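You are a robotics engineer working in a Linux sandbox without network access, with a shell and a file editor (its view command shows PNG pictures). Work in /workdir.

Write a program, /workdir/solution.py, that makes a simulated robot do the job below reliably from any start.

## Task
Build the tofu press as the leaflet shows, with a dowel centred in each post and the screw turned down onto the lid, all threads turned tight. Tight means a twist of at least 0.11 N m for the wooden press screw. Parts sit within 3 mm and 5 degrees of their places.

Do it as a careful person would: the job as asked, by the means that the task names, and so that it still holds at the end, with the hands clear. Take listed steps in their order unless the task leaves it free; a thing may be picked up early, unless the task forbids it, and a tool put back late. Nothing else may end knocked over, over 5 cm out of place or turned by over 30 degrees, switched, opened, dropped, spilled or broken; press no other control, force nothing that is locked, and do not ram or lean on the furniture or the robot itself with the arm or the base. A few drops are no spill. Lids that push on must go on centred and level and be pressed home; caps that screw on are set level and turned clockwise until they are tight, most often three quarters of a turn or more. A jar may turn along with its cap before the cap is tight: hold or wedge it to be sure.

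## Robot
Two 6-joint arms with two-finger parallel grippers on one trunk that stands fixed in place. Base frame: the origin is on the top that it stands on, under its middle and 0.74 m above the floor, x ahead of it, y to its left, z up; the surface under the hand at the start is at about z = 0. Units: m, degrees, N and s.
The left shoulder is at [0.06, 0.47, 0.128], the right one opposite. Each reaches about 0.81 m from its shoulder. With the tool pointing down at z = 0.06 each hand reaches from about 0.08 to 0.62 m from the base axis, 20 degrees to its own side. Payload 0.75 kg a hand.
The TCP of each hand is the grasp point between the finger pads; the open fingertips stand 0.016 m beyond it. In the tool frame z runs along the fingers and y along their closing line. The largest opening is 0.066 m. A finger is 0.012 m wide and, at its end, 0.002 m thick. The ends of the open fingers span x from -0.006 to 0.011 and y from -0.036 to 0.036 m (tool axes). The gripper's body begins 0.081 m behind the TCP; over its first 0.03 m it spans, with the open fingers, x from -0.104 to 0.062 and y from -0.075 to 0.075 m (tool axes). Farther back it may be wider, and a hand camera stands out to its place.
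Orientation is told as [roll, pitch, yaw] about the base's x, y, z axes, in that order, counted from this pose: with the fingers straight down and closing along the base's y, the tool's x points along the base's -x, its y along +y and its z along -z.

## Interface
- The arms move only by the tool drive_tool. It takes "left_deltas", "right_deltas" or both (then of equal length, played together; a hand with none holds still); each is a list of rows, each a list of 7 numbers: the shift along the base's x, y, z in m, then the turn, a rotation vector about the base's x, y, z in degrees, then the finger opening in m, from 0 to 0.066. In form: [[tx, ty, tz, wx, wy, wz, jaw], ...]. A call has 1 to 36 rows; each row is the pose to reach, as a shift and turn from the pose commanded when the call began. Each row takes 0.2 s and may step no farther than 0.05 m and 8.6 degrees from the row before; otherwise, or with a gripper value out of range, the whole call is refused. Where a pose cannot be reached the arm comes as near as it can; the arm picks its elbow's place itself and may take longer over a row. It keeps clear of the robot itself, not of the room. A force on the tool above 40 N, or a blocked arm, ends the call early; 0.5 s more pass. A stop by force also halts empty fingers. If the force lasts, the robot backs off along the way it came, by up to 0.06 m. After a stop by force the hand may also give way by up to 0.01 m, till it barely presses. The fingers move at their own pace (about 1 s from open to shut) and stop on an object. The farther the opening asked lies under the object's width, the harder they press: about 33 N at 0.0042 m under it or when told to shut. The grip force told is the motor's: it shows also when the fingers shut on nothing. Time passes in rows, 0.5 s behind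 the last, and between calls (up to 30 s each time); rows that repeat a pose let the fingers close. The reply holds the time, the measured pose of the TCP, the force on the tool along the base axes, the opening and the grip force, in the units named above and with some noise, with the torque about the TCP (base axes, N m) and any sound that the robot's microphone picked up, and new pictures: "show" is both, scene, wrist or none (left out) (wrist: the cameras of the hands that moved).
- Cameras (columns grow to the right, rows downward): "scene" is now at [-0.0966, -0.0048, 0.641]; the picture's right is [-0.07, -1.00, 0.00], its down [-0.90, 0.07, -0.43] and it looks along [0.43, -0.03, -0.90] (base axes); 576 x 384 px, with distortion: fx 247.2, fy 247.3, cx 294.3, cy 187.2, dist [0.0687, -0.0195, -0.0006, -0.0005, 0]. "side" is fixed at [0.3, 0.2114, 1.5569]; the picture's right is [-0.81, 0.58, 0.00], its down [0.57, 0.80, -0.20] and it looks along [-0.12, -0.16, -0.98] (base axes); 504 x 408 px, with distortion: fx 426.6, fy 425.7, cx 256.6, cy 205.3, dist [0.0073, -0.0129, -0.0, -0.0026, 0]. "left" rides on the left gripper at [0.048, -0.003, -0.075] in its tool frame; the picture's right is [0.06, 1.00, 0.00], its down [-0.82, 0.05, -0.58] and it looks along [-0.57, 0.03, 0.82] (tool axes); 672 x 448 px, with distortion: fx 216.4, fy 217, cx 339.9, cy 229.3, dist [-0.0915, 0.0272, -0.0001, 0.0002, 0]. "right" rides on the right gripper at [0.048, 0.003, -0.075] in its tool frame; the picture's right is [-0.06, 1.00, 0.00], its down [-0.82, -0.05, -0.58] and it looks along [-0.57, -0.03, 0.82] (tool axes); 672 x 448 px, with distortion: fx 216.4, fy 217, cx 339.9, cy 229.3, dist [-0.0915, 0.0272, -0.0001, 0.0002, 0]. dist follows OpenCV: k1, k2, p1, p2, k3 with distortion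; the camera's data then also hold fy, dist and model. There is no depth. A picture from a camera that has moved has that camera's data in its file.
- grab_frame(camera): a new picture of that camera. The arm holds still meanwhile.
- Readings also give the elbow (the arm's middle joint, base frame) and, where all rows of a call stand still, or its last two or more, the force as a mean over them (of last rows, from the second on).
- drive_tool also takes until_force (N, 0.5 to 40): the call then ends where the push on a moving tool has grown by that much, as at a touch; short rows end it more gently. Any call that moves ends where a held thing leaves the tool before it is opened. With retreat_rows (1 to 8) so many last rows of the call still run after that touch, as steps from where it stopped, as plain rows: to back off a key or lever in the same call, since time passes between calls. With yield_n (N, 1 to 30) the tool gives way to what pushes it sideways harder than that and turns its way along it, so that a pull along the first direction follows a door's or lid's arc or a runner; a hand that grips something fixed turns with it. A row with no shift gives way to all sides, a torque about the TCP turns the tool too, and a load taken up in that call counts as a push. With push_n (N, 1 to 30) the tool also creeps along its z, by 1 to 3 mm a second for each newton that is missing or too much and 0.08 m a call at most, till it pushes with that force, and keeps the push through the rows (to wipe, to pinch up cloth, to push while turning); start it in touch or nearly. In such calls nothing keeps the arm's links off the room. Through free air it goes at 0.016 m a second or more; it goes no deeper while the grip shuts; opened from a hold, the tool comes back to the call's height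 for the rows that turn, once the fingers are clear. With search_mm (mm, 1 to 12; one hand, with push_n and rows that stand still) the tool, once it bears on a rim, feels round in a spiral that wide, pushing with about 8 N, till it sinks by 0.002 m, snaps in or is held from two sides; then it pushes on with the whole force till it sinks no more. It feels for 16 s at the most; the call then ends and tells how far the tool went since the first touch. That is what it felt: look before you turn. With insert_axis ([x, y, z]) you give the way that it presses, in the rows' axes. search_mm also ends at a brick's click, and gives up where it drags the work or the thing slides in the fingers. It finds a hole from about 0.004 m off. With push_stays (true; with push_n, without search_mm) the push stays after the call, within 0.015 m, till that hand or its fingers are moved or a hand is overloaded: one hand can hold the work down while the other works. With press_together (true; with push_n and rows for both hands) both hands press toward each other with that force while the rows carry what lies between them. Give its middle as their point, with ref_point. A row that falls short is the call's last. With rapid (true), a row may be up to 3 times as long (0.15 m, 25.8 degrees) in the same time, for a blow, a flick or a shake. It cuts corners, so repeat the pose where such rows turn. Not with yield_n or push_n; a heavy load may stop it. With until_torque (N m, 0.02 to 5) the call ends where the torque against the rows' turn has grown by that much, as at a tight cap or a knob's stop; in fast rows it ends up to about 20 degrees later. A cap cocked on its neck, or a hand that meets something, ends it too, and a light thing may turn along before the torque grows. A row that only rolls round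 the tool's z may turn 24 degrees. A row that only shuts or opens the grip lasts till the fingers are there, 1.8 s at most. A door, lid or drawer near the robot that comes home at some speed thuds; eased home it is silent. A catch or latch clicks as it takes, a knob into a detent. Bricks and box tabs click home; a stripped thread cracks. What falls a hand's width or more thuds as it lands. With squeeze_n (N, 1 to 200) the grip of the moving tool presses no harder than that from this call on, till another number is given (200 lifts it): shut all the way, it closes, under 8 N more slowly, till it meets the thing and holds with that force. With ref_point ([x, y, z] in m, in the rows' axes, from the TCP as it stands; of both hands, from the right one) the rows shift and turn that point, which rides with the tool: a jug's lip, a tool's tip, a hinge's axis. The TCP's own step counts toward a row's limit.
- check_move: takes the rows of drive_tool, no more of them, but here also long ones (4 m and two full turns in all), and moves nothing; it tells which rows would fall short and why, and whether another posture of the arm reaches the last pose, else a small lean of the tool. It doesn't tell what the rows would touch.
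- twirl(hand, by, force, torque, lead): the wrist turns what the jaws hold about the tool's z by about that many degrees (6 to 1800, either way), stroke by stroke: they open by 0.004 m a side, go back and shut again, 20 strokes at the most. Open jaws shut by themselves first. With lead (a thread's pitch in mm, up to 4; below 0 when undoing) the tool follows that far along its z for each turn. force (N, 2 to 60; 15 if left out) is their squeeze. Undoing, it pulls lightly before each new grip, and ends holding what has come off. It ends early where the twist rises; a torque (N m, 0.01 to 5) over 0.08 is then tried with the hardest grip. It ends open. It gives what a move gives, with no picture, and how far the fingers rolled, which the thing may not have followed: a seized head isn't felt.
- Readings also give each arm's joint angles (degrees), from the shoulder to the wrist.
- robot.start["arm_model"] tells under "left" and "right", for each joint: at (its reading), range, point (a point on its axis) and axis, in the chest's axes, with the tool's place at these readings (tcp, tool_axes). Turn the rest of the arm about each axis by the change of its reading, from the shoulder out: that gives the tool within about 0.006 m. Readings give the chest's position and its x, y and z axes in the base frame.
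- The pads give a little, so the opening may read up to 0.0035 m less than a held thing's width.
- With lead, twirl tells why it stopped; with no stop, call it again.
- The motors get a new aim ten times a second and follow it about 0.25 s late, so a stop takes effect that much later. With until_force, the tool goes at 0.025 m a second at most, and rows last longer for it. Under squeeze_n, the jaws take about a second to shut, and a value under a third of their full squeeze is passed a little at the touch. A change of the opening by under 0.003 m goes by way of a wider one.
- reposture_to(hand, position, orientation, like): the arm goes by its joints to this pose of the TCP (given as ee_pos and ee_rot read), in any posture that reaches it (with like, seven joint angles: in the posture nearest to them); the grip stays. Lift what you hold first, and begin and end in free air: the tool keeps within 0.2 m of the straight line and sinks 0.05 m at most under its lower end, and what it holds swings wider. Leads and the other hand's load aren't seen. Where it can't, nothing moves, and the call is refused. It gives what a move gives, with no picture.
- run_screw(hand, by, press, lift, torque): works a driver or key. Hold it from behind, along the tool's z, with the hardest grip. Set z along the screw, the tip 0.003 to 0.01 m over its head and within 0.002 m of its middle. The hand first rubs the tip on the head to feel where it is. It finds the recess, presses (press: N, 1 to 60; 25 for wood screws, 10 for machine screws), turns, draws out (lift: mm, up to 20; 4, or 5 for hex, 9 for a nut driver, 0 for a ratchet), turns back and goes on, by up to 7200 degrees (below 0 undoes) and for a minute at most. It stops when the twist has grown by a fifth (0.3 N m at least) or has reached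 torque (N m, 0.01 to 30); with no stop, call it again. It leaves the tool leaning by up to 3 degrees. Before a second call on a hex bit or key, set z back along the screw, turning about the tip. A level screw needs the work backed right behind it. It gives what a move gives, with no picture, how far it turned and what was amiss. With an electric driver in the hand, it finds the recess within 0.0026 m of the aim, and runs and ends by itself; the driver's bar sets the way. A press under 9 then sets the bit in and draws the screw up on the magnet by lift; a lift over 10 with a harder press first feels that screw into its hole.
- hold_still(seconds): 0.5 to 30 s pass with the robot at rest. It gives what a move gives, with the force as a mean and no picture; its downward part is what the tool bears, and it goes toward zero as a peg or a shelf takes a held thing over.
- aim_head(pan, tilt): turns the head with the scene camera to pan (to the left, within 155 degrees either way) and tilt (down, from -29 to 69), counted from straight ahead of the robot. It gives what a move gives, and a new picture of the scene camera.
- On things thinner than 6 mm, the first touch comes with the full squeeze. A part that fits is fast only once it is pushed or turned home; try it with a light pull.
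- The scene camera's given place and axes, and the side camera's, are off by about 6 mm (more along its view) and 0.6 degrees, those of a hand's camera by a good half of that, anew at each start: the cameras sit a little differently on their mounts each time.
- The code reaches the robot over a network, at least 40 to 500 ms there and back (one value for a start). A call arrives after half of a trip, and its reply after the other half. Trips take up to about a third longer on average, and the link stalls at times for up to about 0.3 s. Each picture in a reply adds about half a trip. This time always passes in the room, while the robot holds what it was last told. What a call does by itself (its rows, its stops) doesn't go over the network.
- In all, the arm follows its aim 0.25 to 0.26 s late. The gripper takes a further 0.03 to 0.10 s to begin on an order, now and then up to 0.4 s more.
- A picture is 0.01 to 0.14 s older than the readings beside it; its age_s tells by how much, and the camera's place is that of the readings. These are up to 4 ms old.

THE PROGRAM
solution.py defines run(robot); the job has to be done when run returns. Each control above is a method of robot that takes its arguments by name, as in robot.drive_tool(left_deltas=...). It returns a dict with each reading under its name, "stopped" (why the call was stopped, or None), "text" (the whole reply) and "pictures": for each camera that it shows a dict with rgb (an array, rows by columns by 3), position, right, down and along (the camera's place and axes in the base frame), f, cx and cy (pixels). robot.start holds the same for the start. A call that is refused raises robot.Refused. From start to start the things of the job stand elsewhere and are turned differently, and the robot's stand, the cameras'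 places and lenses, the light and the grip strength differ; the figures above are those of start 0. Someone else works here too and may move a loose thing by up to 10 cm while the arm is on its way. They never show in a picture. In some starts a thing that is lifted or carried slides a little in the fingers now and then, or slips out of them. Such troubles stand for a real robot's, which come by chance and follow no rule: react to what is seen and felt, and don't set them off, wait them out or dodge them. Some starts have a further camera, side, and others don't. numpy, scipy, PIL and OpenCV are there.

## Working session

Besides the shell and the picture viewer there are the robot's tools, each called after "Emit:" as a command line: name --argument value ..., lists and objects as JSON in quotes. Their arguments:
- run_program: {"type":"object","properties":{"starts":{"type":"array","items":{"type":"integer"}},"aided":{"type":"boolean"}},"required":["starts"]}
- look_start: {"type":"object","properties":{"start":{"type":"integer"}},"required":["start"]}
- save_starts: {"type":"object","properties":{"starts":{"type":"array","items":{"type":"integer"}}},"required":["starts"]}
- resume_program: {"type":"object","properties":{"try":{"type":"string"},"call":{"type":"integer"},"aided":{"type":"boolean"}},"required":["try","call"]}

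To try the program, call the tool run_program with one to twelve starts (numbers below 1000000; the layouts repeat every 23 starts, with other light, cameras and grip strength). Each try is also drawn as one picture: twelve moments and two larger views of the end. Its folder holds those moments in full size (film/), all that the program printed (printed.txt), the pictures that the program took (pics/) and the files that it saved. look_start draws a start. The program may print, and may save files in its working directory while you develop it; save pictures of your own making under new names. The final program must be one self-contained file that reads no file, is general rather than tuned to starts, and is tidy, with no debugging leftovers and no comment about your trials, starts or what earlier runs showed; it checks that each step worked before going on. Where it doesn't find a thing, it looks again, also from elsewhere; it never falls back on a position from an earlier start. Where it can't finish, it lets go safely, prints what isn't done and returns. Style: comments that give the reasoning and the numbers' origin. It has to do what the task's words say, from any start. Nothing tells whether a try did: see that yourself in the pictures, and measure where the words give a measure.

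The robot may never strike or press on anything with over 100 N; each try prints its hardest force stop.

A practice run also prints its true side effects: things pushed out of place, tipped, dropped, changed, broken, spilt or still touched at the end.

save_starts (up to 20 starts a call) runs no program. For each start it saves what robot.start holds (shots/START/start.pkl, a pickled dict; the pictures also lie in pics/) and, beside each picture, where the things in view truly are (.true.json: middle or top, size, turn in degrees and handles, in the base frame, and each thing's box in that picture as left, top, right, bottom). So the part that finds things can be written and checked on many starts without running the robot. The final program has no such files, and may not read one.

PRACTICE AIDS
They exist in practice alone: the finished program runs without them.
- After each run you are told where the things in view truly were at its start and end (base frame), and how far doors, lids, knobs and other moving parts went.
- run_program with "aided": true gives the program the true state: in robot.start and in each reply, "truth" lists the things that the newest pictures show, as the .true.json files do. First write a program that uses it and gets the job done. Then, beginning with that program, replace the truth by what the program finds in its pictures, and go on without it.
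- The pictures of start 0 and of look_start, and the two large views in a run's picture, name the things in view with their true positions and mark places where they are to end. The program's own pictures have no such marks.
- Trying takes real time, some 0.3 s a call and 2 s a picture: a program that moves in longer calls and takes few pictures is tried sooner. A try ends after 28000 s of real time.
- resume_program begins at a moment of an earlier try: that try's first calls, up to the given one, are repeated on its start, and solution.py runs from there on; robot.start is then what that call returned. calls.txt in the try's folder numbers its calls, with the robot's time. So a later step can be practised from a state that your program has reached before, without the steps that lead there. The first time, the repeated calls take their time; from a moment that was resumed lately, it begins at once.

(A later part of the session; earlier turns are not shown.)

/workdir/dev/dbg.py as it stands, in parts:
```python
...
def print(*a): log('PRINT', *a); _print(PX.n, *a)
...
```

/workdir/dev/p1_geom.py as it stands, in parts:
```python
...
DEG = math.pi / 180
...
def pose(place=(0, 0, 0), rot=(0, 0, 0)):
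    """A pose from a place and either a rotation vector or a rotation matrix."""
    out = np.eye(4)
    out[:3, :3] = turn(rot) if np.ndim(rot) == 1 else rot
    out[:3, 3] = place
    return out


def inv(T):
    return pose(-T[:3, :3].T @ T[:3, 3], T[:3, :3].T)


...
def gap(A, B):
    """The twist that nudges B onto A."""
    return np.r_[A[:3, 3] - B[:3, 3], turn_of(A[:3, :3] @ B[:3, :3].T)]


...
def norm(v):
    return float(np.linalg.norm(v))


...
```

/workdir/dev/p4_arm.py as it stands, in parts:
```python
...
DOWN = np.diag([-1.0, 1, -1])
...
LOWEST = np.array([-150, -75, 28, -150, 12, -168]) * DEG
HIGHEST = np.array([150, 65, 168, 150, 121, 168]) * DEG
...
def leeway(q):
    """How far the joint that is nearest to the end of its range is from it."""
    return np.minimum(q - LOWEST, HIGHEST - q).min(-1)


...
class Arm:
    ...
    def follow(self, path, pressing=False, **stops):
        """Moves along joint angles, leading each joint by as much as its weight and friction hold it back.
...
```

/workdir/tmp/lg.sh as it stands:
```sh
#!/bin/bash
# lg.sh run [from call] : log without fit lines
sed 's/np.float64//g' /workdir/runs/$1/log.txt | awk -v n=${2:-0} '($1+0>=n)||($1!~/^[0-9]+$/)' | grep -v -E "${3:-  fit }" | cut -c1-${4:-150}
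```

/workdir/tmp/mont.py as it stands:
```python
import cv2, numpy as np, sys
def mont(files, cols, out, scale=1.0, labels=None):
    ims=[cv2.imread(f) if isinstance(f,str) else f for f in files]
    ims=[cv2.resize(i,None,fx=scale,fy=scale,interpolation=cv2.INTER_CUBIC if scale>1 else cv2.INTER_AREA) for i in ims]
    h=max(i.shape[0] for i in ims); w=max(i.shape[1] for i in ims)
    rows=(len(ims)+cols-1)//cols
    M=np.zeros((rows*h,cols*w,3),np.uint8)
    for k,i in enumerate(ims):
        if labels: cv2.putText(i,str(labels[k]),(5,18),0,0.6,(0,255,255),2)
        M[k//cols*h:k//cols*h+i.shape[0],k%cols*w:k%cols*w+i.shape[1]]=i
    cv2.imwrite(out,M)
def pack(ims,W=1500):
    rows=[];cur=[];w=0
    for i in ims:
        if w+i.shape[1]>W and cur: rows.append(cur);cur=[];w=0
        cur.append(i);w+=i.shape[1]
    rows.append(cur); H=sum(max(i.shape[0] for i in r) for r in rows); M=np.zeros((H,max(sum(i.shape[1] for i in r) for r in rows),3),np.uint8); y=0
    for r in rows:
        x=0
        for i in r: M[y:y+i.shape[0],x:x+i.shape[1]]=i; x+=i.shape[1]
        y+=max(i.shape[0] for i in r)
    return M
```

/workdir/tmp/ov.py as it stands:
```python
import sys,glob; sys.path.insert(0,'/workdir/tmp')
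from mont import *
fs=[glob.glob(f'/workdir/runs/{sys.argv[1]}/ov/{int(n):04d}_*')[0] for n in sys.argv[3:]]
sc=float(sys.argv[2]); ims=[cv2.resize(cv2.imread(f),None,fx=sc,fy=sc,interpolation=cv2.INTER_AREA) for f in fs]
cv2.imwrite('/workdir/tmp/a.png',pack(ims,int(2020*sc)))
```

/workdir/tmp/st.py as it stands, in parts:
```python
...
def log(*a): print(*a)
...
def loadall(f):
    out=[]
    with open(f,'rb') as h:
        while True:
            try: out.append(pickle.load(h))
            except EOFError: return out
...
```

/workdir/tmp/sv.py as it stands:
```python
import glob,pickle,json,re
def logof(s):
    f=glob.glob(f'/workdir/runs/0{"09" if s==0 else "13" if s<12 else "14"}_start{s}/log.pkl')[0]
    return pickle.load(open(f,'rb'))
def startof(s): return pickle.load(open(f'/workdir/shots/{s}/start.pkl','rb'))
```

```bash
cd /workdir/tmp; cat st.py; cat ../dev/dbg.py | head -70; ls ../runs/028_start45/ov | sed -n 1,24p | tr '\n' ' '
```

```text
import sys; sys.path.insert(0,'/workdir/tmp')
from mont import *
from sv import *
exec(compile(open('/workdir/solution.py').read(),'solution.py','exec'))
import builtins; print=builtins.print
def log(*a): print(*a)
_show=show
def loadall(f):
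    out=[]
    with open(f,'rb') as h:
        while True:
            try: out.append(pickle.load(h))
            except EOFError: return out
_P={}
def picsof(run):
    if run not in _P:
        c=f'/workdir/runs/{run}/sums.pkl'
        if not os.path.exists(c): pickle.dump({int(cv2.imread(f)[::7,::7].sum()):f for f in glob.glob(f'/workdir/runs/{run}/pics/*.png')},open(c,'wb'))
        _P[run]=pickle.load(open(c,'rb')),{r[0]:r for r in loadall(f'/workdir/runs/{run}/replies.pkl')}
    return _P[run]
class Replay:
    r=None;t=0
    def __init__(s,run,n): s.run,s.n=run,n
    def grab_frame(s,camera):
        s.n+=1; S,R=picsof(s.run); o=dict(R[s.n][3]); o['pictures']={c:{**p,'rgb':cv2.imread(S[p['rgb']])[...,::-1]} for c,p in o['pictures'].items()}; return o
def state(run,n,m=''):
    global PX
    PX=Replay(run,n); return restore(f'/workdir/runs/{run}/st/{m}{n}.pkl')
def replay(run,n):
    J,name,a=state(run,n,'m'); os.chdir('/workdir/tmp'); return J,a,getattr(J,name)(*a)


import pickle, time, os, traceback
np.set_printoptions(precision=2, suppress=True, linewidth=220)
class Proxy:
    def __init__(s, robot, n=0): s.__dict__.update(r=robot, n=n, t=0, start=robot.start, Refused=robot.Refused, last=None, seen={})
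    def __getattr__(s, name):
        def call(**kw):
            s.n += 1; o = getattr(s.r, name)(**kw); s.t = o.get('time_s', s.t); s.last = o
            if o.get('truth'): s.seen = {**{k: t for k, t in s.seen.items() if k[0] not in [x['name'] for x in o['truth']]}, **{(t['name'], i): t for i, t in enumerate(o['truth'])}}
            with open('replies.pkl', 'ab') as f: pickle.dump((s.n, name, {k: v for k, v in kw.items() if 'deltas' not in k}, {**o, 'pictures': {c: {**p, 'rgb': int(p['rgb'][::7, ::7, :3].sum())} for c, p in o.get('pictures', {}).items()}}), f)
            if o.get('stopped') or o.get('sound') or o.get('sounds'): log('   !', name, o.get('stopped'), o.get('sound'), o.get('sounds'))
            return o
        return call
PX = None; SHOWN = [0]
def log(*a):
    s = f'{PX.n} {PX.t:.0f}s ' + ' '.join(str(x) for x in a)
    with open('log.txt', 'a') as f: f.write(s + '\n')
def mm(t): return '[' + ' '.join(f'{x:.1f}' for x in t[:3] * 1e3) + ' | ' + ' '.join(f'{x:.1f}' for x in t[3:] / DEG) + ']'
def truth(job, part):
    things = PX.seen.values() if hasattr(PX, 'seen') else []
    b = [t for t in things if 'base' in t['name']]; own = [t for t in things if part.name.split()[-1] == t['name'].split()[-1] and part.name.split()[0] in t['name']]
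    if not b or not own: return ''
    B = pose(b[0]['centre'], b[0]['yaw'] * DEG * Z); B = B @ pose(rot=Z * math.pi * (B[:3, 0] @ job.base.T[:3, 0] < 0)); rel = (inv(job.base.T) @ part.T)[:3, 3]
    return 'err ' + str(np.round(min((rel - apply(inv(B), t['centre']) for t in own), key=norm) * 1e3, 1))
def show(tag, views, bodies):
    ims = []
    for v in views:
        im = v.rgb[..., ::-1]; im = cv2.convertScaleAbs(im, alpha=230 / np.percentile(im, 99)); im = cv2.resize(im, None, fx=1.5, fy=1.5, interpolation=cv2.INTER_CUBIC)
        for b in bodies:
            e = Edges(v, b, bodies, 2)
            if not len(e.index): continue
            for p, k in zip(e.pixels, e.match(0.9)[1] / e.share): cv2.circle(im, tuple(int(x) for x in ((p + 0.5) * 1.5 - 0.5) * 16), 14, (0, 255, 0) if k > 0.4 else (255, 0, 255), -1, cv2.LINE_AA, 4)
        ims.append(im)
    os.makedirs('ov', exist_ok=True); cv2.imwrite(f'ov/{PX.n:04d}_{tag}.jpg', np.hstack(ims), [1, 85])
_follow = Arm.follow
def follow(self, path, pressing=False, **stops):
    r = dict(n=PX.n, h=self.name, q0=self.q, c0=self.command, path=path[-3:], first=path[0], held=self.held and self.held.name, pressing=pressing); _follow(self, path, pressing, **stops); r.update(q=self.q, c=self.command)
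    with open('follow.pkl', 'ab') as f: pickle.dump(r, f)
Arm.follow = follow
class Pk(pickle.Pickler):
    def persistent_id(s, o):
        if o is PX: return 'robot'
        if isinstance(o, type) and o.__name__ in globals() and globals()[o.__name__] is o and o.__module__ == Pk.__module__: return 'c:' + o.__name__
        if isinstance(o, Step): return 's:' + o.name
        if isinstance(o, HandView): return 'none'
        for p in s.job.parts + [s.job.base]:
            if o is p.shape or o is p.grasps: return 'none'
class Un(pickle.Unpickler):
    def persistent_load(s, k): return None if k == 'none' else PX if k == 'robot' else globals()[k[2:]] if k[0] == 'c' else next(x for x in STEPS if x.name == k[2:])
def dump(job, file, *what):
    os.makedirs('st', exist_ok=True)
    with open(file, 'wb') as f: k = Pk(f); k.job = job; k.dump((job, *what))
def restore(file):
    job, tag, args = Un(open(file, 'rb')).load(); base, fresh = make_parts(); fresh['base'] = [base]; job.fixtures[0].shape = room_shape()
    for p in job.parts + [job.base]: p.shape, p.grasps, p.refits = fresh[p.name][0].shape, fresh[p.name][0].grasps, getattr(p, 'refits', 0)
    for a in job.arms:
        a.shyness = getattr(a, 'shyness', 0)
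        w, a.width = a.width, a.width if a.held else OPEN; a.view = HandView(a, pickle.load(open('/workdir/shots/0/start.pkl', 'rb'))['pictures'][a.name]); a.width = w
    return job, tag, args
def mark(job, tag, *args):
    log('MARK', tag); dump(job, f'st/{PX.n}.pkl', tag, args)
def traced(name):
    f = getattr(Worker, name)
    def g(self, *a, **k):
        if PX.r is not None: dump(self, f'st/{"i" if name == "inspect" else "m"}{PX.n}.pkl', name, a)
        return f(self, *a, **k)
    setattr(Worker, name, g)
for _n in ('measure', 'spot', 'see_grip', 'inspect'): traced(_n)
_print = print
0048_spot.jpg 0050_spot.jpg 0054_grip.jpg 0057_grip.jpg 0062_spot.jpg 0065_fit.jpg 0067_fit.jpg 0072_lost.jpg 0076_lost.jpg 0125_fit.jpg 0127_fit.jpg 0131_fit.jpg 0133_fit.jpg 0137_fit.jpg 0140_spot.jpg 0142_spot.jpg 0146_grip.jpg 0151_fit.jpg 0154_fit.jpg 0160_fit.jpg 0165_fit.jpg 0165_seat.jpg 0170_spot.jpg 0172_spot.jpg 
```

```bash
cd /workdir; cat dev/p4_arm.py | sed -n 60,243p
```

```text
    pitch_axis = np.cross(fore, hand) / (np.linalg.norm(np.cross(fore, hand), axis=-1, keepdims=True) + 1e-9)
    return 9 * np.stack([0 * about_elbow, about_elbow + 2.5 * elbow[..., 0], about_elbow, (twist * fore).sum(-1),
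                         (twist * pitch_axis).sum(-1), 0 * about_elbow], -1)


# How far the joints are from their readings: a fixed offset (degrees) and a sag (degrees per N m of weight).
OFFSET_SPREAD = np.array([1, 0.8, 0.8, 2.5, 2, 2.5]) * DEG
USUAL_SAG = np.array([0, -0.05, -0.02, -0.15, -0.2, 0]) * DEG
SAG_SPREAD = np.array([0.001, 0.06, 0.15, 0.4, 0.5, 0.001]) * DEG


class Numbers:
    """Six numbers that a fit may change, together with what is believed of them beforehand."""

    def __init__(self, usual, deviations):
        self.body, self.usual, self.values, self.weight = self, usual, usual.copy(), np.diag(1 / deviations ** 2)

    def nudge(self, change):
        self.values = self.values + change

    def miss(self):
        return self.values - self.usual, [(self, np.eye(6))]


class Trouble(Exception):
    """Something didn't go as planned."""


def eased(count):
    """Fractions of a move for its rows: it starts and ends at half speed, so the joints don't overshoot."""
    speeds = np.ones(count + 2)
    speeds[[0, -1]], speeds[-2] = 0.4, 0.7
    return np.cumsum(speeds) / speeds.sum()


def between(A, B, fractions):
    twist = gap(B, A)
    return np.array([nudged(A, twist * f) for f in fractions])


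class Arm:
    """One arm. Joint angles are the ones read at the motors; poses are where the tool truly is, as far as known."""

    # Friction holds each joint this far behind its command, whichever way it goes (measured, degrees).
    LAG = np.array([0.1, 0.35, 0.35, 0.18, 0.25, 0.25]) * DEG
    # Weight makes a joint rest this far below its command, per N m.
    DROOP = 0.13 * DEG

    def __init__(self, robot, name):
        self.robot, self.name, self.side = robot, name, 1 if name == "left" else -1
        self.shoulder = np.array([0.0598, 0.47 * self.side, 0.1281])
        self.offsets, self.sag = Numbers(np.zeros(6), OFFSET_SPREAD), Numbers(USUAL_SAG, SAG_SPREAD)
        self.jaw, self.held, self.grasp, self.view = OPEN, None, None, None
        self.white, self.bias, self.shyness = np.zeros(2), np.zeros(6), 0.0
        self.read(robot.start)
        self.command = self.aim = self.q
        self.mount = inv(forward(self.shoulder, self.q)[0]) @ View(robot.start["pictures"][name]).T

    def read(self, reply):
        rot = Rotation.from_euler("xyz", reply[self.name + "_ee_rot"], degrees=True).as_matrix() @ DOWN
        self.q = inverse(self.shoulder, pose(reply[self.name + "_ee_pos"], rot))
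        self.width = reply[self.name + "_gripper_width"]
        # The torque against a clockwise roll. Only the last joint's friction shows in it.
        self.twist = -rot[:, 2] @ reply[self.name + "_wrist_torque"]

    def true_joints(self, q):
        return q + self.offsets.values + self.sag.values * moments(q)

    def tool_at(self, q):
        return forward(self.shoulder, self.true_joints(q))[0]

    @property
    def tool(self):
        return self.tool_at(self.q)

    def joints_for(self, T):
        wanted = inverse(self.shoulder, T) - self.offsets.values
        return wanted - self.sag.values * moments(wanted - self.sag.values * moments(wanted))

    def look(self):
        self.view = HandView(self, self.robot.grab_frame(camera=self.name)["pictures"][self.name])
        return self.view

    def send(self, commands, **stops):
        """Drives through commanded joint angles, one row each, or more where a step is longer than a row may be."""
        rows = [self.command]
        for command in commands:
            last = rows[-1]
            step = gap(forward(self.shoulder, command)[0], forward(self.shoulder, last)[0])
            count = math.ceil(max(norm(step[:3]) / 0.044, norm(step[3:]) / (7.4 * DEG), 1))
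            rows += [last + (command - last) * (k + 1) / count for k in range(count)]
        # 22 rows can't add up to half a turn, beyond which a rotation vector would flip.
        for first in range(1, len(rows), 22):
            start, poses = forward(self.shoulder, self.command)[0], forward(self.shoulder, np.array(rows[first:first + 22]))[0]
            deltas = [[*(gap(T, start) / [1, 1, 1, DEG, DEG, DEG]).tolist(), float(self.jaw)] for T in poses]
            reply = self.robot.drive_tool(**{self.name + "_deltas": deltas}, **stops)
            self.read(reply)
            self.command = rows[first + len(poses) - 1]
            if reply["stopped"] or "out of reach" in reply["text"]:
                # The robot then takes where the tool is for its command.
                self.command = self.aim = self.q
                # Refused near its own foot, the arm keeps a little farther from it from now on.
                self.shyness = min(self.shyness + 0.004 * ("robot's body" in reply["text"]), 0.008)
                raise Trouble(f"the {self.name} hand stopped: {reply['stopped'] or 'out of reach'}")

    def follow(self, path, pressing=False, **stops):
        """Moves along joint angles, leading each joint by as much as its weight and friction hold it back.

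        While pressing, the path goes on from where the last one aimed, not from where the work holds the hand.
        """
        before, commands = self.aim if pressing else self.q, []
        lead = self.command - before + self.DROOP * moments(before)
        for q, load in zip(path, moments(path)):
            band = self.LAG + [0, 0.045 * DEG, 0, 0, 0, 0] * np.abs(load)
            way, most = np.sign(q - before) * (np.abs(q - before) > 0.03 * DEG), 1.3 * band + 0.25 * DEG
            # A joint that is already pulled harder keeps its lead, so that repeated tries add up.
            lead = np.where(way == 0, np.clip(lead, -most, most), way * np.clip(way * lead, 0.85 * band, most))
            before = np.where(way == 0, before, q)
            commands.append(q - self.DROOP * load + lead)
        self.aim = path[-1]
        self.send(commands, **stops)

    def path_to(self, T, pace=0.012, start=None):
        """Joint angles along a straight line, `pace` metres (and a degree for each 3 mm of that) apart."""
        start = self.tool if start is None else start
        twist = gap(T, start)
        count = int(max(norm(twist[:3]), norm(twist[3:]) * 0.17) / pace)
        return self.joints_for(between(start, T, eased(count) if count else [1.0]))

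    def line(self, T, pace=0.012, pressing=False):
        path = self.path_to(T, pace, self.tool_at(self.aim) if pressing else None)
        if leeway(path).min() < -4 * DEG or np.abs(np.diff(np.vstack([self.q, path]), axis=0)).max() > 25 * DEG:
            raise Trouble(f"the {self.name} arm can't go straight to where it should")
        self.follow(path, pressing)

    def home_in(self, T):
        """Goes to a pose again and again, since friction leaves each move a millimetre or two off."""
        for k in range(4):
            self.line(T, 0.006)
            miss = gap(T, self.tool)
            log("   home", mm(miss))  #DBG
            if norm(miss[:3]) + 0.05 * norm(miss[3:]) < 0.001 + 0.0003 * k:
                break

    def wind(self, by, pace, pitch, **stops):
        """Rolls the upright hand clockwise by `pace` a row, sinking along a thread's pitch."""
        start, angles = self.tool_at(self.aim), np.linspace(0, by, 1 + math.ceil(by / pace))[1:]
        poses = [shifted(start, -pitch * angle / (2 * math.pi) * Z) @ pose(rot=angle * Z) for angle in angles]
        if poses:
            self.follow(self.joints_for(np.array(poses)), True, **stops)

    def wound_back(self, poses):
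        """Which of the poses leaves the last joint the most room to roll clockwise."""
        return int(np.argmin((self.joints_for(np.array(poses))[:, 5] - LOWEST[5] - 4 * DEG) % (2 * math.pi)))

    def swing(self, corners):
        """Goes by the joints through a few postures."""
        path, last = [], self.q
        for q in corners:
            poses = self.tool_at(np.linspace(last, q, 8))
            steps = np.array([gap(B, A) for A, B in zip(poses, poses[1:])])
            count = np.maximum(np.linalg.norm(steps[:, :3], axis=1) / 0.034, np.linalg.norm(steps[:, 3:], axis=1) / (6 * DEG))
            path += list(last + (q - last) * eased(math.ceil(count.sum()))[:, None])
            last = q
        self.follow(np.array(path))

    def relax(self):
        """Takes the load off the joints, so that the hand doesn't jump when it lets go."""
        self.aim = self.q
        self.send([self.q - self.DROOP * moments(self.q)])

    def grip(self, opening):
        self.jaw = min(opening, OPEN)
        self.send([self.command] * 2)

    def resync(self):
        """Rows count from the commanded pose, which no reading tells; going to the pose just read makes it known."""
        T = forward(self.shoulder, self.q)[0]
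        angles = Rotation.from_matrix(T[:3, :3] @ DOWN).as_euler("xyz", degrees=True)
        self.command = self.aim = self.q
        try:
            self.read(self.robot.reposture_to(hand=self.name, position=T[:3, 3].tolist(), orientation=angles.tolist()))
        except self.robot.Refused:
            self.command = self.q - self.DROOP * moments(self.q)
```

```bash
cd /workdir/tmp; cat > g1.py <<'E'
from st import *
run='028_start27'; last=None
for n,name,kw,o in loadall(f'/workdir/runs/{run}/replies.pkl')[:610]:
    for t in o.get('truth') or []:
        if 'screw' in t['name']:
            k=(tuple(np.round(t['centre'],2)),round(t['tilt']/10))
            if k!=last: print(n,round(o['time_s']),t['centre'],t['tilt'],t['yaw'],'prev seen',globals().get('pv'))
            last=k; pv=n
    if o.get('sound') or o.get('sounds') or 'sound' in o.get('text',''): print(n,o['text'][-200:])
for run,a,b in (('028_start45',66,77),('028_start32',49,60)):
  for n,name,kw,o in loadall(f'/workdir/runs/{run}/replies.pkl')[a:b]:
    h='right'
    print(n,name,[(np.round(o[h+'_ee_pos'],3).tolist(),o[h+'_ee_rot'],o[h+'_gripper_width'],o[h+'_contact_force'],o[h+'_wrist_torque'][2]) for h in('left','right') if o[h+'_ee_pos'][2]<0.15],[(t['centre'],t['yaw'],t['tilt']) for t in o.get('truth') or [] if 'base' in t['name']])
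E
timeout 100 python3 g1.py 2>&1 | tail -40 | cut -c1-220; python3 ov.py 028_start45 0.7 67 72
```

```text
1 2 [0.333, -0.455, 0.049] 0 -8.0 prev seen None
492 916 [0.333, -0.454, 0.049] 0 -8.0 prev seen 491
493 917 [0.328, -0.548, 0.04] 180 0.0 prev seen 492
609 1171 [0.327, -0.548, 0.076] 180 0.0 prev seen 608
Traceback (most recent call last):
  File "/workdir/tmp/g1.py", line 13, in <module>
    print(n,name,[(np.round(o[h+'_ee_pos'],3).tolist(),o[h+'_ee_rot'],o[h+'_gripper_width'],o[h+'_contact_force'],o[h+'_wrist_torque'][2]) for h in('left','right') if o[h+'_ee_pos'][2]<0.15],[(t['centre'],t['yaw'],t['til
                                                                                                                                                                       ~^^^^^^^^^^^^^
KeyError: 'left_ee_pos'
```

View /workdir/tmp/a.png

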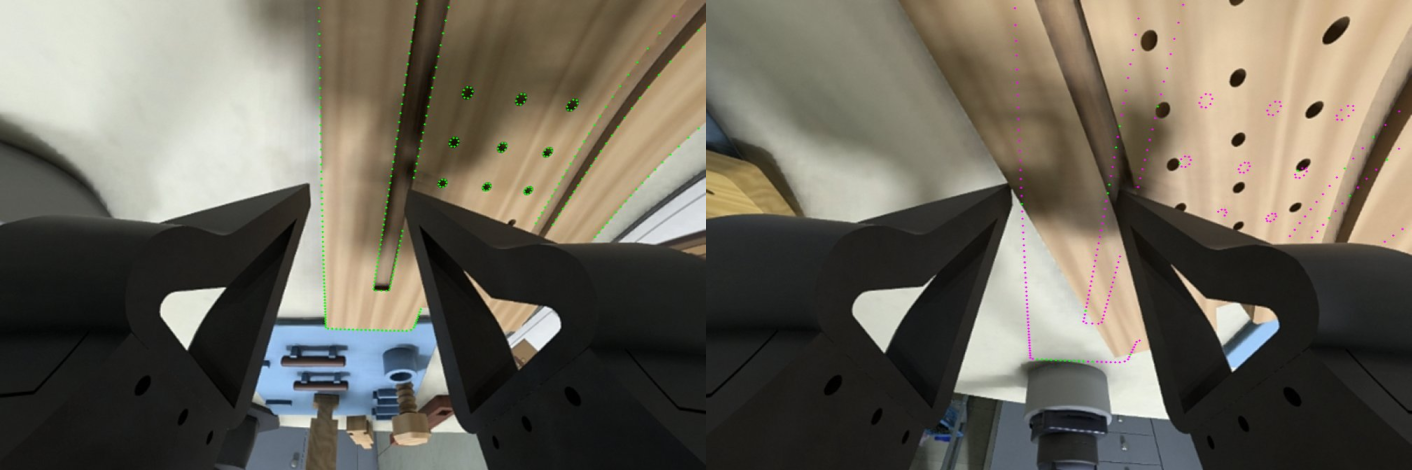

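```bash
cd /workdir/tmp; cat > g2.py <<'E'
from st import *
for d in sorted(sum((glob.glob(f'/workdir/runs/{r}_start*') for r in sys.argv[1:]),[])):
    known=[]; hands={}; near={}
    for n,name,kw,o in loadall(d+'/replies.pkl'):
        for h in('left','right'):
            if h+'_ee_pos' in o: hands[h]=np.array(o[h+'_ee_pos'])
        for k in known:
            k['near']=min([k['near']]+[norm(p-k['c']) for p in hands.values()])
        T=o.get('truth') or []
        for t in T:
            same=[k for k in known if k['name']==t['name']]
            cap=2 if any(w in t['name'] for w in('side','post','dowel','board')) else 1
            k=min(same,key=lambda k:norm(k['c']-t['centre']),default=None)
            if k is None or (len(same)<cap and norm(k['c']-t['centre'])>0.02):
                known.append(dict(name=t['name'],c=np.array(t['centre']),tilt=t['tilt'],yaw=t['yaw'],n=n,near=9,touched=False)); continue
            if norm(k['c']-t['centre'])>0.008:
                if k['near']>0.1 and not any(x['touched'] for x in same): print(d[-11:],t['name'],k['n'],n,k['c'],k['tilt'],k['yaw'],'->',t['centre'],t['tilt'],t['yaw'],'hand',round(k['near'],2))
                else: k['touched']=True
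            k.update(c=np.array(t['centre']),tilt=t['tilt'],yaw=t['yaw'],n=n,near=min(norm(p-t['centre']) for p in hands.values()))
E
timeout 200 python3 g2.py 021 024 025 028 2>&1 | tail -30 | cut -c1-200; ./lg.sh 028_start27 485 "  fit |home" | head -12
```

```text
028_start27 wooden press screw 492 493 [ 0.33 -0.45  0.05] 0 -8.0 -> [0.328, -0.548, 0.04] 180 0.0 hand 0.25
028_start45 beam dowel 70 71 [ 0.22 -0.15  0.02] 10 -79.0 -> [0.222, -0.168, 0.024] 15 -80.0 hand 0.24
028_start45 press post 70 71 [ 0.25 -0.3   0.09] 0 89.0 -> [0.247, -0.318, 0.092] 0 89.0 hand 0.28
028_start45 beam dowel 70 71 [ 0.24 -0.22  0.02] 10 -79.0 -> [0.235, -0.237, 0.024] 15 -80.0 hand 0.3
028_start45 wooden press screw 70 71 [ 0.34 -0.19  0.05] 0 112.0 -> [0.341, -0.207, 0.049] 0 111.0 hand 0.29
028_start45 blue draining board 70 71 [ 0.26 -0.25  0.02] 0 -79.0 -> [0.255, -0.265, 0.018] 0 -80.0 hand 0.33
486 904s MARK move
486 904s PLAN dowel right 3.84 cost 0.44999999999999996 [112.    0.  127.7]
489 912s spot dowel 0.79 [-1.7 -0.1 -2.4 | 0.0 0.4 0.1]
491 914s spot dowel 0.82 [0.3 0.0 -0.6 | -0.0 -0.1 0.0]
492 916s at grasp dowel [1.1 -0.9 -3.8 | 0.2 0.4 0.3]
495 919s grip dowel 0.77 [0.6 0.0 4.6 | -0.0 -1.8 0.1] 0.0105
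498 932s MARK carried
499 939s watch 90 0.98 [-83.82  16.75  77.29  49.05  69.98 -78.36]
501 939s   off [-0.4 -0.0 5.9 | -0.4 -0.7 -0.1] 60.2 err [-0.2 -1.1 -0.2] 0.0105
504 942s   off [-1.5 -0.0 0.7 | -1.4 -0.2 0.3] 54.6 err [-0.1 -1.4 -0.2] 0.0105
511 948s   off [-0.4 -0.0 -0.3 | -0.5 0.5 -0.2] 44.3 err [ 0.4 -0.7 -1. ] 0.0105
511 948s    sway 1
```

```bash
cd /workdir/tmp; cat > g1.py <<'E'
from st import *
for d in sorted(glob.glob('/workdir/runs/028_start*')+glob.glob('/workdir/runs/025_start*')):
  L=[l.split() for l in open(d+'/log.txt') if 'at grasp base' in l]; R=loadall(d+'/replies.pkl')
  for l in L:
    a=int(l[0]); out=[]
    for n,name,kw,o in R[a:a+5]:
      if 'left_ee_pos' not in o: break
      h=min(('left','right'),key=lambda h:o[h+'_ee_pos'][2]); b=[t for t in o.get('truth') or [] if 'base' in t['name']][0]
      T=pose(o[h+'_ee_pos'],Rotation.from_euler('xyz',o[h+'_ee_rot'],degrees=True).as_matrix()@DOWN); B=pose(b['centre'],b['yaw']*DEG*Z); r=inv(B)@T
      if not out: r0=r; B0=B; out.append(f'{h[0]} at {(r[:3,3]*1e3).round()} lean {math.acos(-T[2,2])/DEG:.0f} w{o[h+"_gripper_width"]*1e3:.0f}'); continue
      out.append(f'turn {gap(B,B0)[5]/DEG:.0f} move {norm(gap(B,B0)[:2])*1e3:.0f} slip {gap(r,r0)[5]/DEG:.0f}d {norm(gap(r,r0)[:2])*1e3:.0f}mm w{o[h+"_gripper_width"]*1e3:.0f} tz{o[h+"_wrist_torque"][2]:.2f}')
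    print(d[-11:],' | '.join(out[:1]+out[2:] if len(out)>2 else out))
E
timeout 100 python3 g1.py 2>&1 | tail -40 | cut -c1-220
```

```text
025_start23 r at [  2. -62.  32.] lean 2 w34 | turn -13 move 99 slip 1d 4mm w34 tz-0.03 | turn -13 move 99 slip 1d 2mm w41 tz-0.02 | turn -13 move 99 slip 1d 3mm w41 tz0.06
025_start23 r at [  1. -62.  32.] lean 2 w34 | turn 1 move 1 slip 1d 1mm w34 tz0.02 | turn 1 move 1 slip 1d 1mm w41 tz0.00 | turn 1 move 1 slip 1d 1mm w41 tz0.01
025_start23 r at [ -8. -63.  32.] lean 2 w34 | turn 5 move 70 slip 0d 1mm w34 tz-0.01 | turn 5 move 70 slip 0d 1mm w41 tz-0.01 | turn 5 move 70 slip 0d 2mm w41 tz0.01
025_start24 l at [ -6. -68.  32.] lean 1 w34 | turn 53 move 90 slip 7d 2mm w36 tz-0.17 | turn 53 move 90 slip 8d 2mm w41 tz-0.04 | turn 53 move 90 slip 8d 1mm w41 tz-0.06
025_start24 l at [  4. -67.  32.] lean 1 w34 | turn 1 move 1 slip 3d 1mm w34 tz-0.04 | turn 1 move 1 slip 3d 1mm w41 tz0.02 | turn 1 move 1 slip 3d 1mm w41 tz0.00
025_start24 l at [  4. -66.  32.] lean 1 w34 | turn 1 move 0 slip 1d 1mm w34 tz-0.09 | turn 1 move 0 slip 2d 2mm w41 tz-0.03 | turn 1 move 0 slip 2d 2mm w41 tz-0.03
025_start24 l at [  3. -66.  32.] lean 0 w34 | turn 0 move 0 slip 2d 0mm w34 tz-0.06 | turn 0 move 0 slip 2d 1mm w41 tz0.00 | turn 0 move 0 slip 2d 0mm w41 tz-0.01
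025_start24 l at [  3. -67.  32.] lean 1 w34 | turn 1 move 1 slip 1d 0mm w34 tz-0.07 | turn 1 move 1 slip 1d 1mm w41 tz0.03 | turn 1 move 1 slip 1d 0mm w41 tz-0.05
025_start24 l at [  4. -67.  32.] lean 1 w34 | turn 0 move 0 slip 2d 1mm w34 tz-0.08 | turn 0 move 0 slip 2d 1mm w41 tz0.05 | turn 0 move 0 slip 2d 0mm w41 tz-0.02
025_start24 l at [  4. -67.  31.] lean 1 w34 | turn 0 move 0 slip 2d 0mm w34 tz-0.06 | turn 0 move 0 slip 2d 1mm w41 tz-0.06 | turn 0 move 0 slip 3d 0mm w41 tz0.00
025_start24 l at [  4. -67.  31.] lean 1 w34 | turn 0 move 0 slip 1d 1mm w34 tz-0.05 | turn 0 move 0 slip 1d 1mm w41 tz0.02 | turn 0 move 0 slip 2d 1mm w41 tz-0.05
025_start24 l at [  2. -67.  31.] lean 1 w34 | turn 1 move 1 slip 1d 0mm w34 tz-0.05 | turn 1 move 1 slip 1d 1mm w41 tz-0.06 | turn 1 move 1 slip 1d 0mm w41 tz0.00
025_start24 l at [  3. -67.  32.] lean 1 w34 | turn 0 move 1 slip 2d 1mm w34 tz-0.01 | turn 0 move 1 slip 2d 2mm w41 tz0.06 | turn 0 move 1 slip 2d 0mm w41 tz0.01
025_start25 l at [ 5. 69. 35.] lean 3 w34 | turn -53 move 76 slip -20d 25mm w41 tz1.01 | turn -57 move 78 slip -12d 27mm w37 tz0.56 | turn -57 move 78 slip -15d 26mm w42 tz0.05
025_start25 r at [  4. -71.  34.] lean 2 w34 | turn -25 move 56 slip -0d 1mm w34 tz0.00 | turn -25 move 56 slip -0d 1mm w41 tz0.01 | turn -25 move 56 slip 0d 2mm w41 tz0.00
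025_start26 r at [ -5. -72.  33.] lean 4 w34 | turn -5 move 61 slip -0d 0mm w34 tz0.02 | turn -5 move 61 slip -0d 1mm w41 tz0.01 | turn -5 move 61 slip 0d 0mm w41 tz0.02
025_start33 r at [  2. -63.  34.] lean 2 w34 | turn -15 move 49 slip 1d 4mm w34 tz-0.05 | turn -15 move 49 slip 1d 4mm w41 tz-0.04 | turn -15 move 49 slip 1d 6mm w41 tz-0.02
025_start36 l at [ -2. -73.  31.] lean 1 w34 | turn 34 move 66 slip 1d 4mm w34 tz0.11 | turn 34 move 66 slip 1d 4mm w41 tz-0.03 | turn 34 move 66 slip -0d 4mm w41 tz0.05
028_start27 r at [-4. 75. 30.] lean 3 w34 | turn -25 move 81 slip 1d 2mm w34 tz-0.09
028_start28 l at [ 1. 69. 32.] lean 1 w34 | turn -61 move 69 slip -19d 3mm w40 tz0.95
028_start28 r at [  8. -66.  31.] lean 5 w34 | turn -23 move 39 slip -1d 3mm w34 tz0.14
028_start29 l at [-10. -64.  32.] lean 2 w34 | turn -63 move 121 slip -16d 8mm w39 tz0.65
028_start29 r at [-4. 73. 29.] lean 1 w34 | turn -16 move 29 slip -1d 1mm w34 tz0.22
028_start32 r at [ 1. 71. 34.] lean 2 w34 | turn -62 move 33 slip -14d 4mm w38 tz0.88
028_start32 r at [ 2. 74. 32.] lean 2 w34 | turn -6 move 1 slip -8d 1mm w36 tz0.81
028_start32 r at [ 1. 74. 34.] lean 2 w34 | turn -3 move 1 slip -5d 1mm w35 tz0.54
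028_start38 l at [  1. -68.  39.] lean 17 w34 | turn 81 move 151 slip 0d 3mm w34 tz-0.31
028_start42 r at [  4. -75.  34.] lean 3 w34 | turn -11 move 73 slip 1d 1mm w34 tz-0.18
028_start45 l at [  5. -69.  33.] lean 1 w34 | turn -53 move 47 slip -28d 3mm w45 tz1.02
028_start45 r at [ 1. 78. 36.] lean 5 w34 | turn -29 move 52 slip -4d 2mm w35 tz0.28
028_start56 r at [  2. -63.  32.] lean 2 w34 | turn -13 move 44 slip 0d 3mm w34 tz0.03
```

```bash
cd /workdir/tmp; ./lg.sh 028_start28 300 "  fit |home|again [ldsb]" | awk '$1<=470' | head -48 | cut -c1-170; echo; ./lg.sh 028_start29 218 "  fit |home|again [lds]" | awk '$1<=290' | head -20; echo;  ./lg.sh 028_start29 720 "home|again [lsd]" | awk '$1<=790' | head -34 | cut -c1-200
```

```text
302 623s   off [-0.2 0.6 -1.1 | 1.2 1.5 0.3] 28.4 err [-0.3  0.2 -0.3] 0.0088
302 623s    sway 1.6
306 630s   off [-1.3 0.1 -1.2 | 0.6 1.7 0.1] 30.2 err [-0.1  0.1  0.4] 0.0088
309 632s   off [0.1 0.9 0.1 | 0.9 0.1 0.0] 35.2 err [-0.8 -0.4 -0.4] 0.0088
314 635s   off [-0.1 -0.6 -0.3 | -1.1 0.3 -0.3] 24.2 err [-0.4  0.2  0.4] 0.0088
317 638s   off [-0.0 0.1 0.0 | -1.0 -0.1 -0.0] 8.8 err [-0.1 -0.1 -0.8] 0.0088
320 640s   off [-0.8 0.0 -0.2 | 0.1 -0.3 -0.0] -0.0 err [-0.1  0.1 -0.8] 0.0088
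322 643s PRINT trouble: the left arm can't go straight to where it should
322 643s MARK trouble
370 738s survey again 1 0.91 [254.21  -5.66  19.7 ] -1.5
370 738s again post 0.84 [0.7 -0.3 -0.5 | -0.1 0.1 0.1]
370 738s again post 0.8 [0.6 -0.4 0.6 | -0.1 0.1 -0.1]
370 738s MARK move
370 738s PLAN lid left 4.77 cost 0.15 [ 0.   0.  57.5]
372 749s spot lid 0.85 [0.2 1.9 -3.1 | -0.3 -0.6 -0.2]
374 750s spot lid 0.89 [-1.1 0.0 0.4 | -0.1 -0.4 -0.2]
375 752s at grasp lid [-0.7 0.2 1.5 | 0.1 0.1 -0.1]
378 756s grip lid 0.85 [1.3 0.1 -1.9 | 0.1 -0.2 0.1] 0.0392
380 764s MARK carried
381 769s watch 90 0.26 [ 39.79   9.48 106.99  49.81  59.25  17.36]
383 769s   off [-3.7 1.2 -0.3 | 0.7 -0.4 0.4] 84.5 err [ 0.7 -0.6 -0.6] 0.0392
386 772s   off [-0.6 -1.3 0.1 | -0.0 -0.1 -0.1] 59.2 err [-0.2  0.  -0.4] 0.0392
392 777s   off [-0.8 -0.4 0.1 | 0.1 -0.0 0.0] 50.0 err [-0.1  0.1 -0.6] 0.0392
395 779s   off [-0.3 0.1 0.1 | -0.1 -0.1 -0.0] 39.1 err [ 0.5 -0.4 -0.5] 0.0392
398 782s   off [-0.7 -0.2 -0.1 | -0.2 -0.0 -0.0] 20.9 err [ 0.7 -0.  -0.8] 0.0392
401 785s   off [-0.6 1.1 -0.6 | -0.8 -0.2 -0.3] 0.5 err [ 0.5 -0.1 -0.6] 0.0392
405 788s   off [-0.8 0.6 -0.4 | -0.5 -0.4 -0.0] 0.5 err [-0.2 -0.6 -0.5] 0.0392
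410 793s SEAT lid 0.81 [-0.7 0.7 -0.5 | -0.5 -0.2 -0.2] err [-0.3 -0.7 -1. ]
412 802s MARK move
412 802s PLAN post right 4.85 cost 0.15 [111.8   0.   68.2]
415 808s spot post 0.49 [-1.9 0.9 -1.0 | -0.0 0.3 -0.5]
417 810s spot post 0.41 [0.0 -0.0 0.5 | 0.5 -0.4 0.1]
417 810s PRINT trouble: the post isn't where it was
417 810s MARK trouble
464 900s survey again 1 0.9 [254.12  -5.58  19.75] -1.5
464 900s again post 0.72 [-0.9 0.1 0.4 | 0.1 -0.1 -0.0]
464 900s found post ((0.84), array([ 499.2 , -461.31,   82.15]), array([-0.01,  0.  ,  1.  ]))
464 900s MARK move
464 900s PLAN post right 4.81 cost 0.15 [111.8   0.   68.2]
466 923s spot post 0.81 [-1.3 1.0 -0.7 | 0.2 0.2 -0.2]
468 925s spot post 0.75 [0.1 -0.1 -0.4 | -0.1 -0.1 -0.2]
469 926s at grasp post [-0.4 -0.0 -0.6 | -0.1 0.1 0.3]

222 430s SEAT short side 0.9 [-0.7 -0.5 0.0 | 0.0 0.5 -0.3] err [-0.5  0.2 -0.5]
225 446s MARK move
225 446s PLAN lid left 4.89 cost 0.0 [ 0.   0.  57.5]
227 450s spot lid 0.94 [0.3 0.2 0.1 | 0.1 -0.1 -0.0]
229 452s spot lid 0.89 [-0.4 0.6 0.0 | -0.4 0.1 -0.1]
230 454s at grasp lid [0.9 0.4 1.2 | -0.2 0.0 0.2]
232 458s    ! drive_tool stopped in row 7 (left hand): the held thing left the tool; the commanded pose is now the measured one None None
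232 458s PRINT trouble: the left hand stopped: stopped in row 7 (left hand): the held thing left the tool; the commanded pose is now the measured one
232 458s MARK trouble
233 458s width 0.0
233 458s PRINT while clearing up: the lid isn't in the hand
279 545s survey again 1 0.93 [253.8   -4.45  19.78] -1.1
279 545s again post 0.66 [0.1 -0.5 0.1 | -0.2 0.5 1.4]
279 545s again post 0.88 [1.9 -0.3 -0.5 | -0.1 -0.2 -0.1]
279 545s again beam 0.75 [0.0 -0.2 -1.5 | 0.0 0.1 -0.0]
279 545s found lid ((0.92), array([113.42, 187.25,  37.28]), array([ 0., -0.,  1.]))
279 545s MARK move
279 545s PLAN lid left 4.87 cost 0.0 [ 0.   0.  57.5]
281 574s spot lid 0.89 [-0.3 2.4 -0.9 | 0.1 -0.0 -0.3]
283 576s spot lid 0.89 [-0.1 0.5 -0.1 | 0.0 -0.1 -0.1]

722 1298s   fit watcher 0.89 0 [-1.5 -1.2 2.2 | -1.5 -0.4 -0.1]
722 1298s   fit own 0.79 0 [1.9 -3.4 1.8 | 0.7 0.5 0.1]
722 1298s   fit base 0.90/107+280 long  0.74/57+22 long  0.79/120+159 short 0.83/46+68 short 0.86/22+57 lid 0.74/6+57 post 0.75/0+36 post 0.85/57+41 b
722 1298s SEAT screw 0.5 [-1.1 0.5 18.3 | 0.5 0.6 133.8] err [-0.8 -1.6 -0.7]
725 1303s    beam [ 0.32 -0.28] err [-1.6 -1.4 -0.5]
727 1313s    fast 18.7 164 0.094 200.9 0.0411
730 1316s    twists [0.094, 0.055, 0.036, 0.026]
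737 1331s   fit watcher 0.9 0 [-3.2 -1.0 1.7 | -1.6 -0.7 0.1]
737 1331s   fit own 0.84 0 [-0.3 -3.0 2.1 | 0.7 -0.0 0.1]
737 1331s   fit base 0.90/107+278 long  0.77/48+22 long  0.83/117+159 short 0.82/44+67 short 0.85/16+57 lid 0.63/6+55 post 0.77/0+37 post 0.86/57+42 b
737 1331s SEAT screw 0.41 [-1.4 0.8 11.2 | -1.5 -0.8 -167.0] err [-0.6 -0.9 -0.8]
737 1331s PRINT trouble: the screw isn't where it was let go
737 1331s MARK trouble
786 1431s survey again 1 0.9 [252.56   1.72  19.85] -3.5
786 1431s again post 0.86 [0.2 0.1 -0.9 | 0.2 0.2 -0.2]
786 1431s again post 0.83 [0.4 0.4 -0.4 | -0.4 -0.2 0.1]
786 1431s again beam 0.91 [0.9 0.6 0.2 | 0.1 0.2 -0.1]
786 1431s MARK move
786 1431s REFIT dowel 0 2.7118197116101443 [ 0.  26.5  9. ]
788 1445s   fit own 0.84 0 [0.2 -1.9 -0.2 | 0.5 -0.0 0.2]
788 1445s   fit base 0.90/139 long  0.00/0 long  0.80/151 short 0.73/63 short 0.76/45 lid 0.74/51 post 0.77/74 post 0.70/54 beam 0.86/195 dowel 0.61/2
788 1445s SEAT dowel 0.63 [0.7 2.8 -2.6 | -0.6 0.0 -0.2] err [-1.1  0.5 -0.9]
790 1447s   fit own 0.88 0 [0.4 -0.6 -0.2 | 0.2 0.1 0.0]
790 1447s   fit base 0.90/108 long  0.00/0 long  0.85/158 short 0.79/72 short 0.76/57 lid 0.77/63 post 0.77/34 post 0.73/65 beam 0.52/145 dowel 0.00/0
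790 1447s SEAT dowel 0.62 [1.2 1.0 -3.2 | -0.4 0.1 0.0] err [-0.6 -1.2 -1.5]
```

```bash
cd /workdir/tmp; ./lg.sh 028_start28 255 "  fit |home|again [ldsb]" | awk '$1<=302' | tail -22 | cut -c1-140; python3 - <<'E'
from st import *
F=[f for f in loadall('/workdir/runs/028_start28/follow.pkl') if 316<=f['n']<=324]
for f in F: print(f['n'],f['h'],(f['q']/DEG).round(0),(leeway(f['q'][None])/DEG).round())
print(LOWEST/DEG,HIGHEST/DEG)
E
python3 ov.py 028_start28 0.7 415 417; grep -n "def colour_share" -A22 ../dev/p6_find.py
```

```text
257 545s   off [0.1 0.0 -0.1 | -0.1 -0.2 0.3] 20.9 err [ 0.5  0.5 -0.7] 0.0089
260 547s   off [-0.6 -0.3 0.0 | -0.0 -0.2 0.2] 11.0 err [ 0.5  0.1 -0.7] 0.0089
263 550s   off [-1.1 0.1 -0.1 | 0.2 -0.2 0.2] -0.0 err [-0.1  0.  -0.7] 0.0089
268 555s SEAT short side 0.93 [-1.2 0.1 -0.1 | -0.0 -0.3 0.1] err [-0.1 -0.1 -0.6]
272 574s MARK move
272 574s PLAN short side left 4.61 cost 0.0 [60.   0.  47.5]
274 578s spot short side 0.87 [-2.9 -1.4 -0.4 | 0.4 0.5 -0.0]
276 579s spot short side 0.88 [-0.0 0.1 -0.4 | 0.2 -0.0 -0.1]
278 581s spot short side 0.87 [-0.4 0.9 -0.3 | -0.0 0.0 0.0]
279 583s at grasp short side [-0.1 -0.5 0.6 | -0.2 -0.2 0.3]
282 587s grip short side 0.83 [0.4 0.1 -1.6 | 0.1 -0.2 0.0] 0.0088
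284 594s MARK carried
286 604s watch 90 0.47 [ 97.84   9.32 114.76 -82.14  66.58 116.66]
288 604s   off [2.7 -2.6 0.4 | -0.8 0.1 -0.2] 55.4 err [ 0.5  1.4 -0.1] 0.0088
291 607s   off [-4.0 -2.9 -4.7 | -0.8 6.6 1.1] 51.1 err [ 0.2  1.4 -1.5] 0.0088
298 616s   off [-4.3 -0.1 -2.5 | 0.6 2.8 0.3] 31.9 err [-0.4 -0.5  0.2] 0.0088
298 616s    sway 1
302 623s   off [-0.2 0.6 -1.1 | 1.2 1.5 0.3] 28.4 err [-0.3  0.2 -0.3] 0.0088
302 623s    sway 1.6
317 left [ -63.   46.   44.    2.   93. -149.] [16.]
322 left [ -63.   49.   28.    2.  107. -148.] [-0.]
323 left [ -6. -14.  87.  -1. 106.  -4.] [15.]
[-150.  -75.   28. -150.   12. -168.] [150.  65. 168. 150. 121. 168.]
203:def colour_share(views, body, others):
204-    """From 0 to 1: how much of a grid of points inside the part shows in its colours; 85 % counts as all."""
205-    shape, grid = body.shape, np.mgrid[-0.7:0.8:0.7, -0.7:0.8:0.7, -0.7:0.8:0.7].reshape(3, -1).T
206-    points = apply(body.T, (shape.centres[:, None] + shape.halves[:, None] * grid).reshape(-1, 3))
207-    shown = np.concatenate([view.at(materials(view), view.project(points[view.sees(points, None, others)])[0]) for view in views])
208-    return min(1, np.isin(shown, shape.colours).sum() / ((shown != UNKNOWN).sum() + 1) / 0.85)
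209-
210-
211-def best_views(views, place, count):
212-    """The nearest pictures that show a place."""
213-    clear = [view for view in views if view.sees(place[None], None, ())[0]]
214-    return sorted(clear, key=lambda view: norm(view.T[:3, 3] - place))[:count]
215-
216-
217-class Sighting:
218-    """A part fitted from a guess: its pose, how well edges and colours agree (0 to 1), and how much edge it explains."""
219-
220-    def __init__(self, views, shape, guess, others, deviations=spread(10, 8), reaches=(8, 4, 2)):
221-        body = Body(guess, shape)
222-        near = [other for other in others if norm(other.T[:3, 3] - guess[:3, 3]) < 0.3]
223-        fit = Fit(views, [body], [Tie(body, None, guess, deviations)], near, reaches)
224-        count = fit.support(body)[1]
225-        self.T, self.views = body.T, views
```

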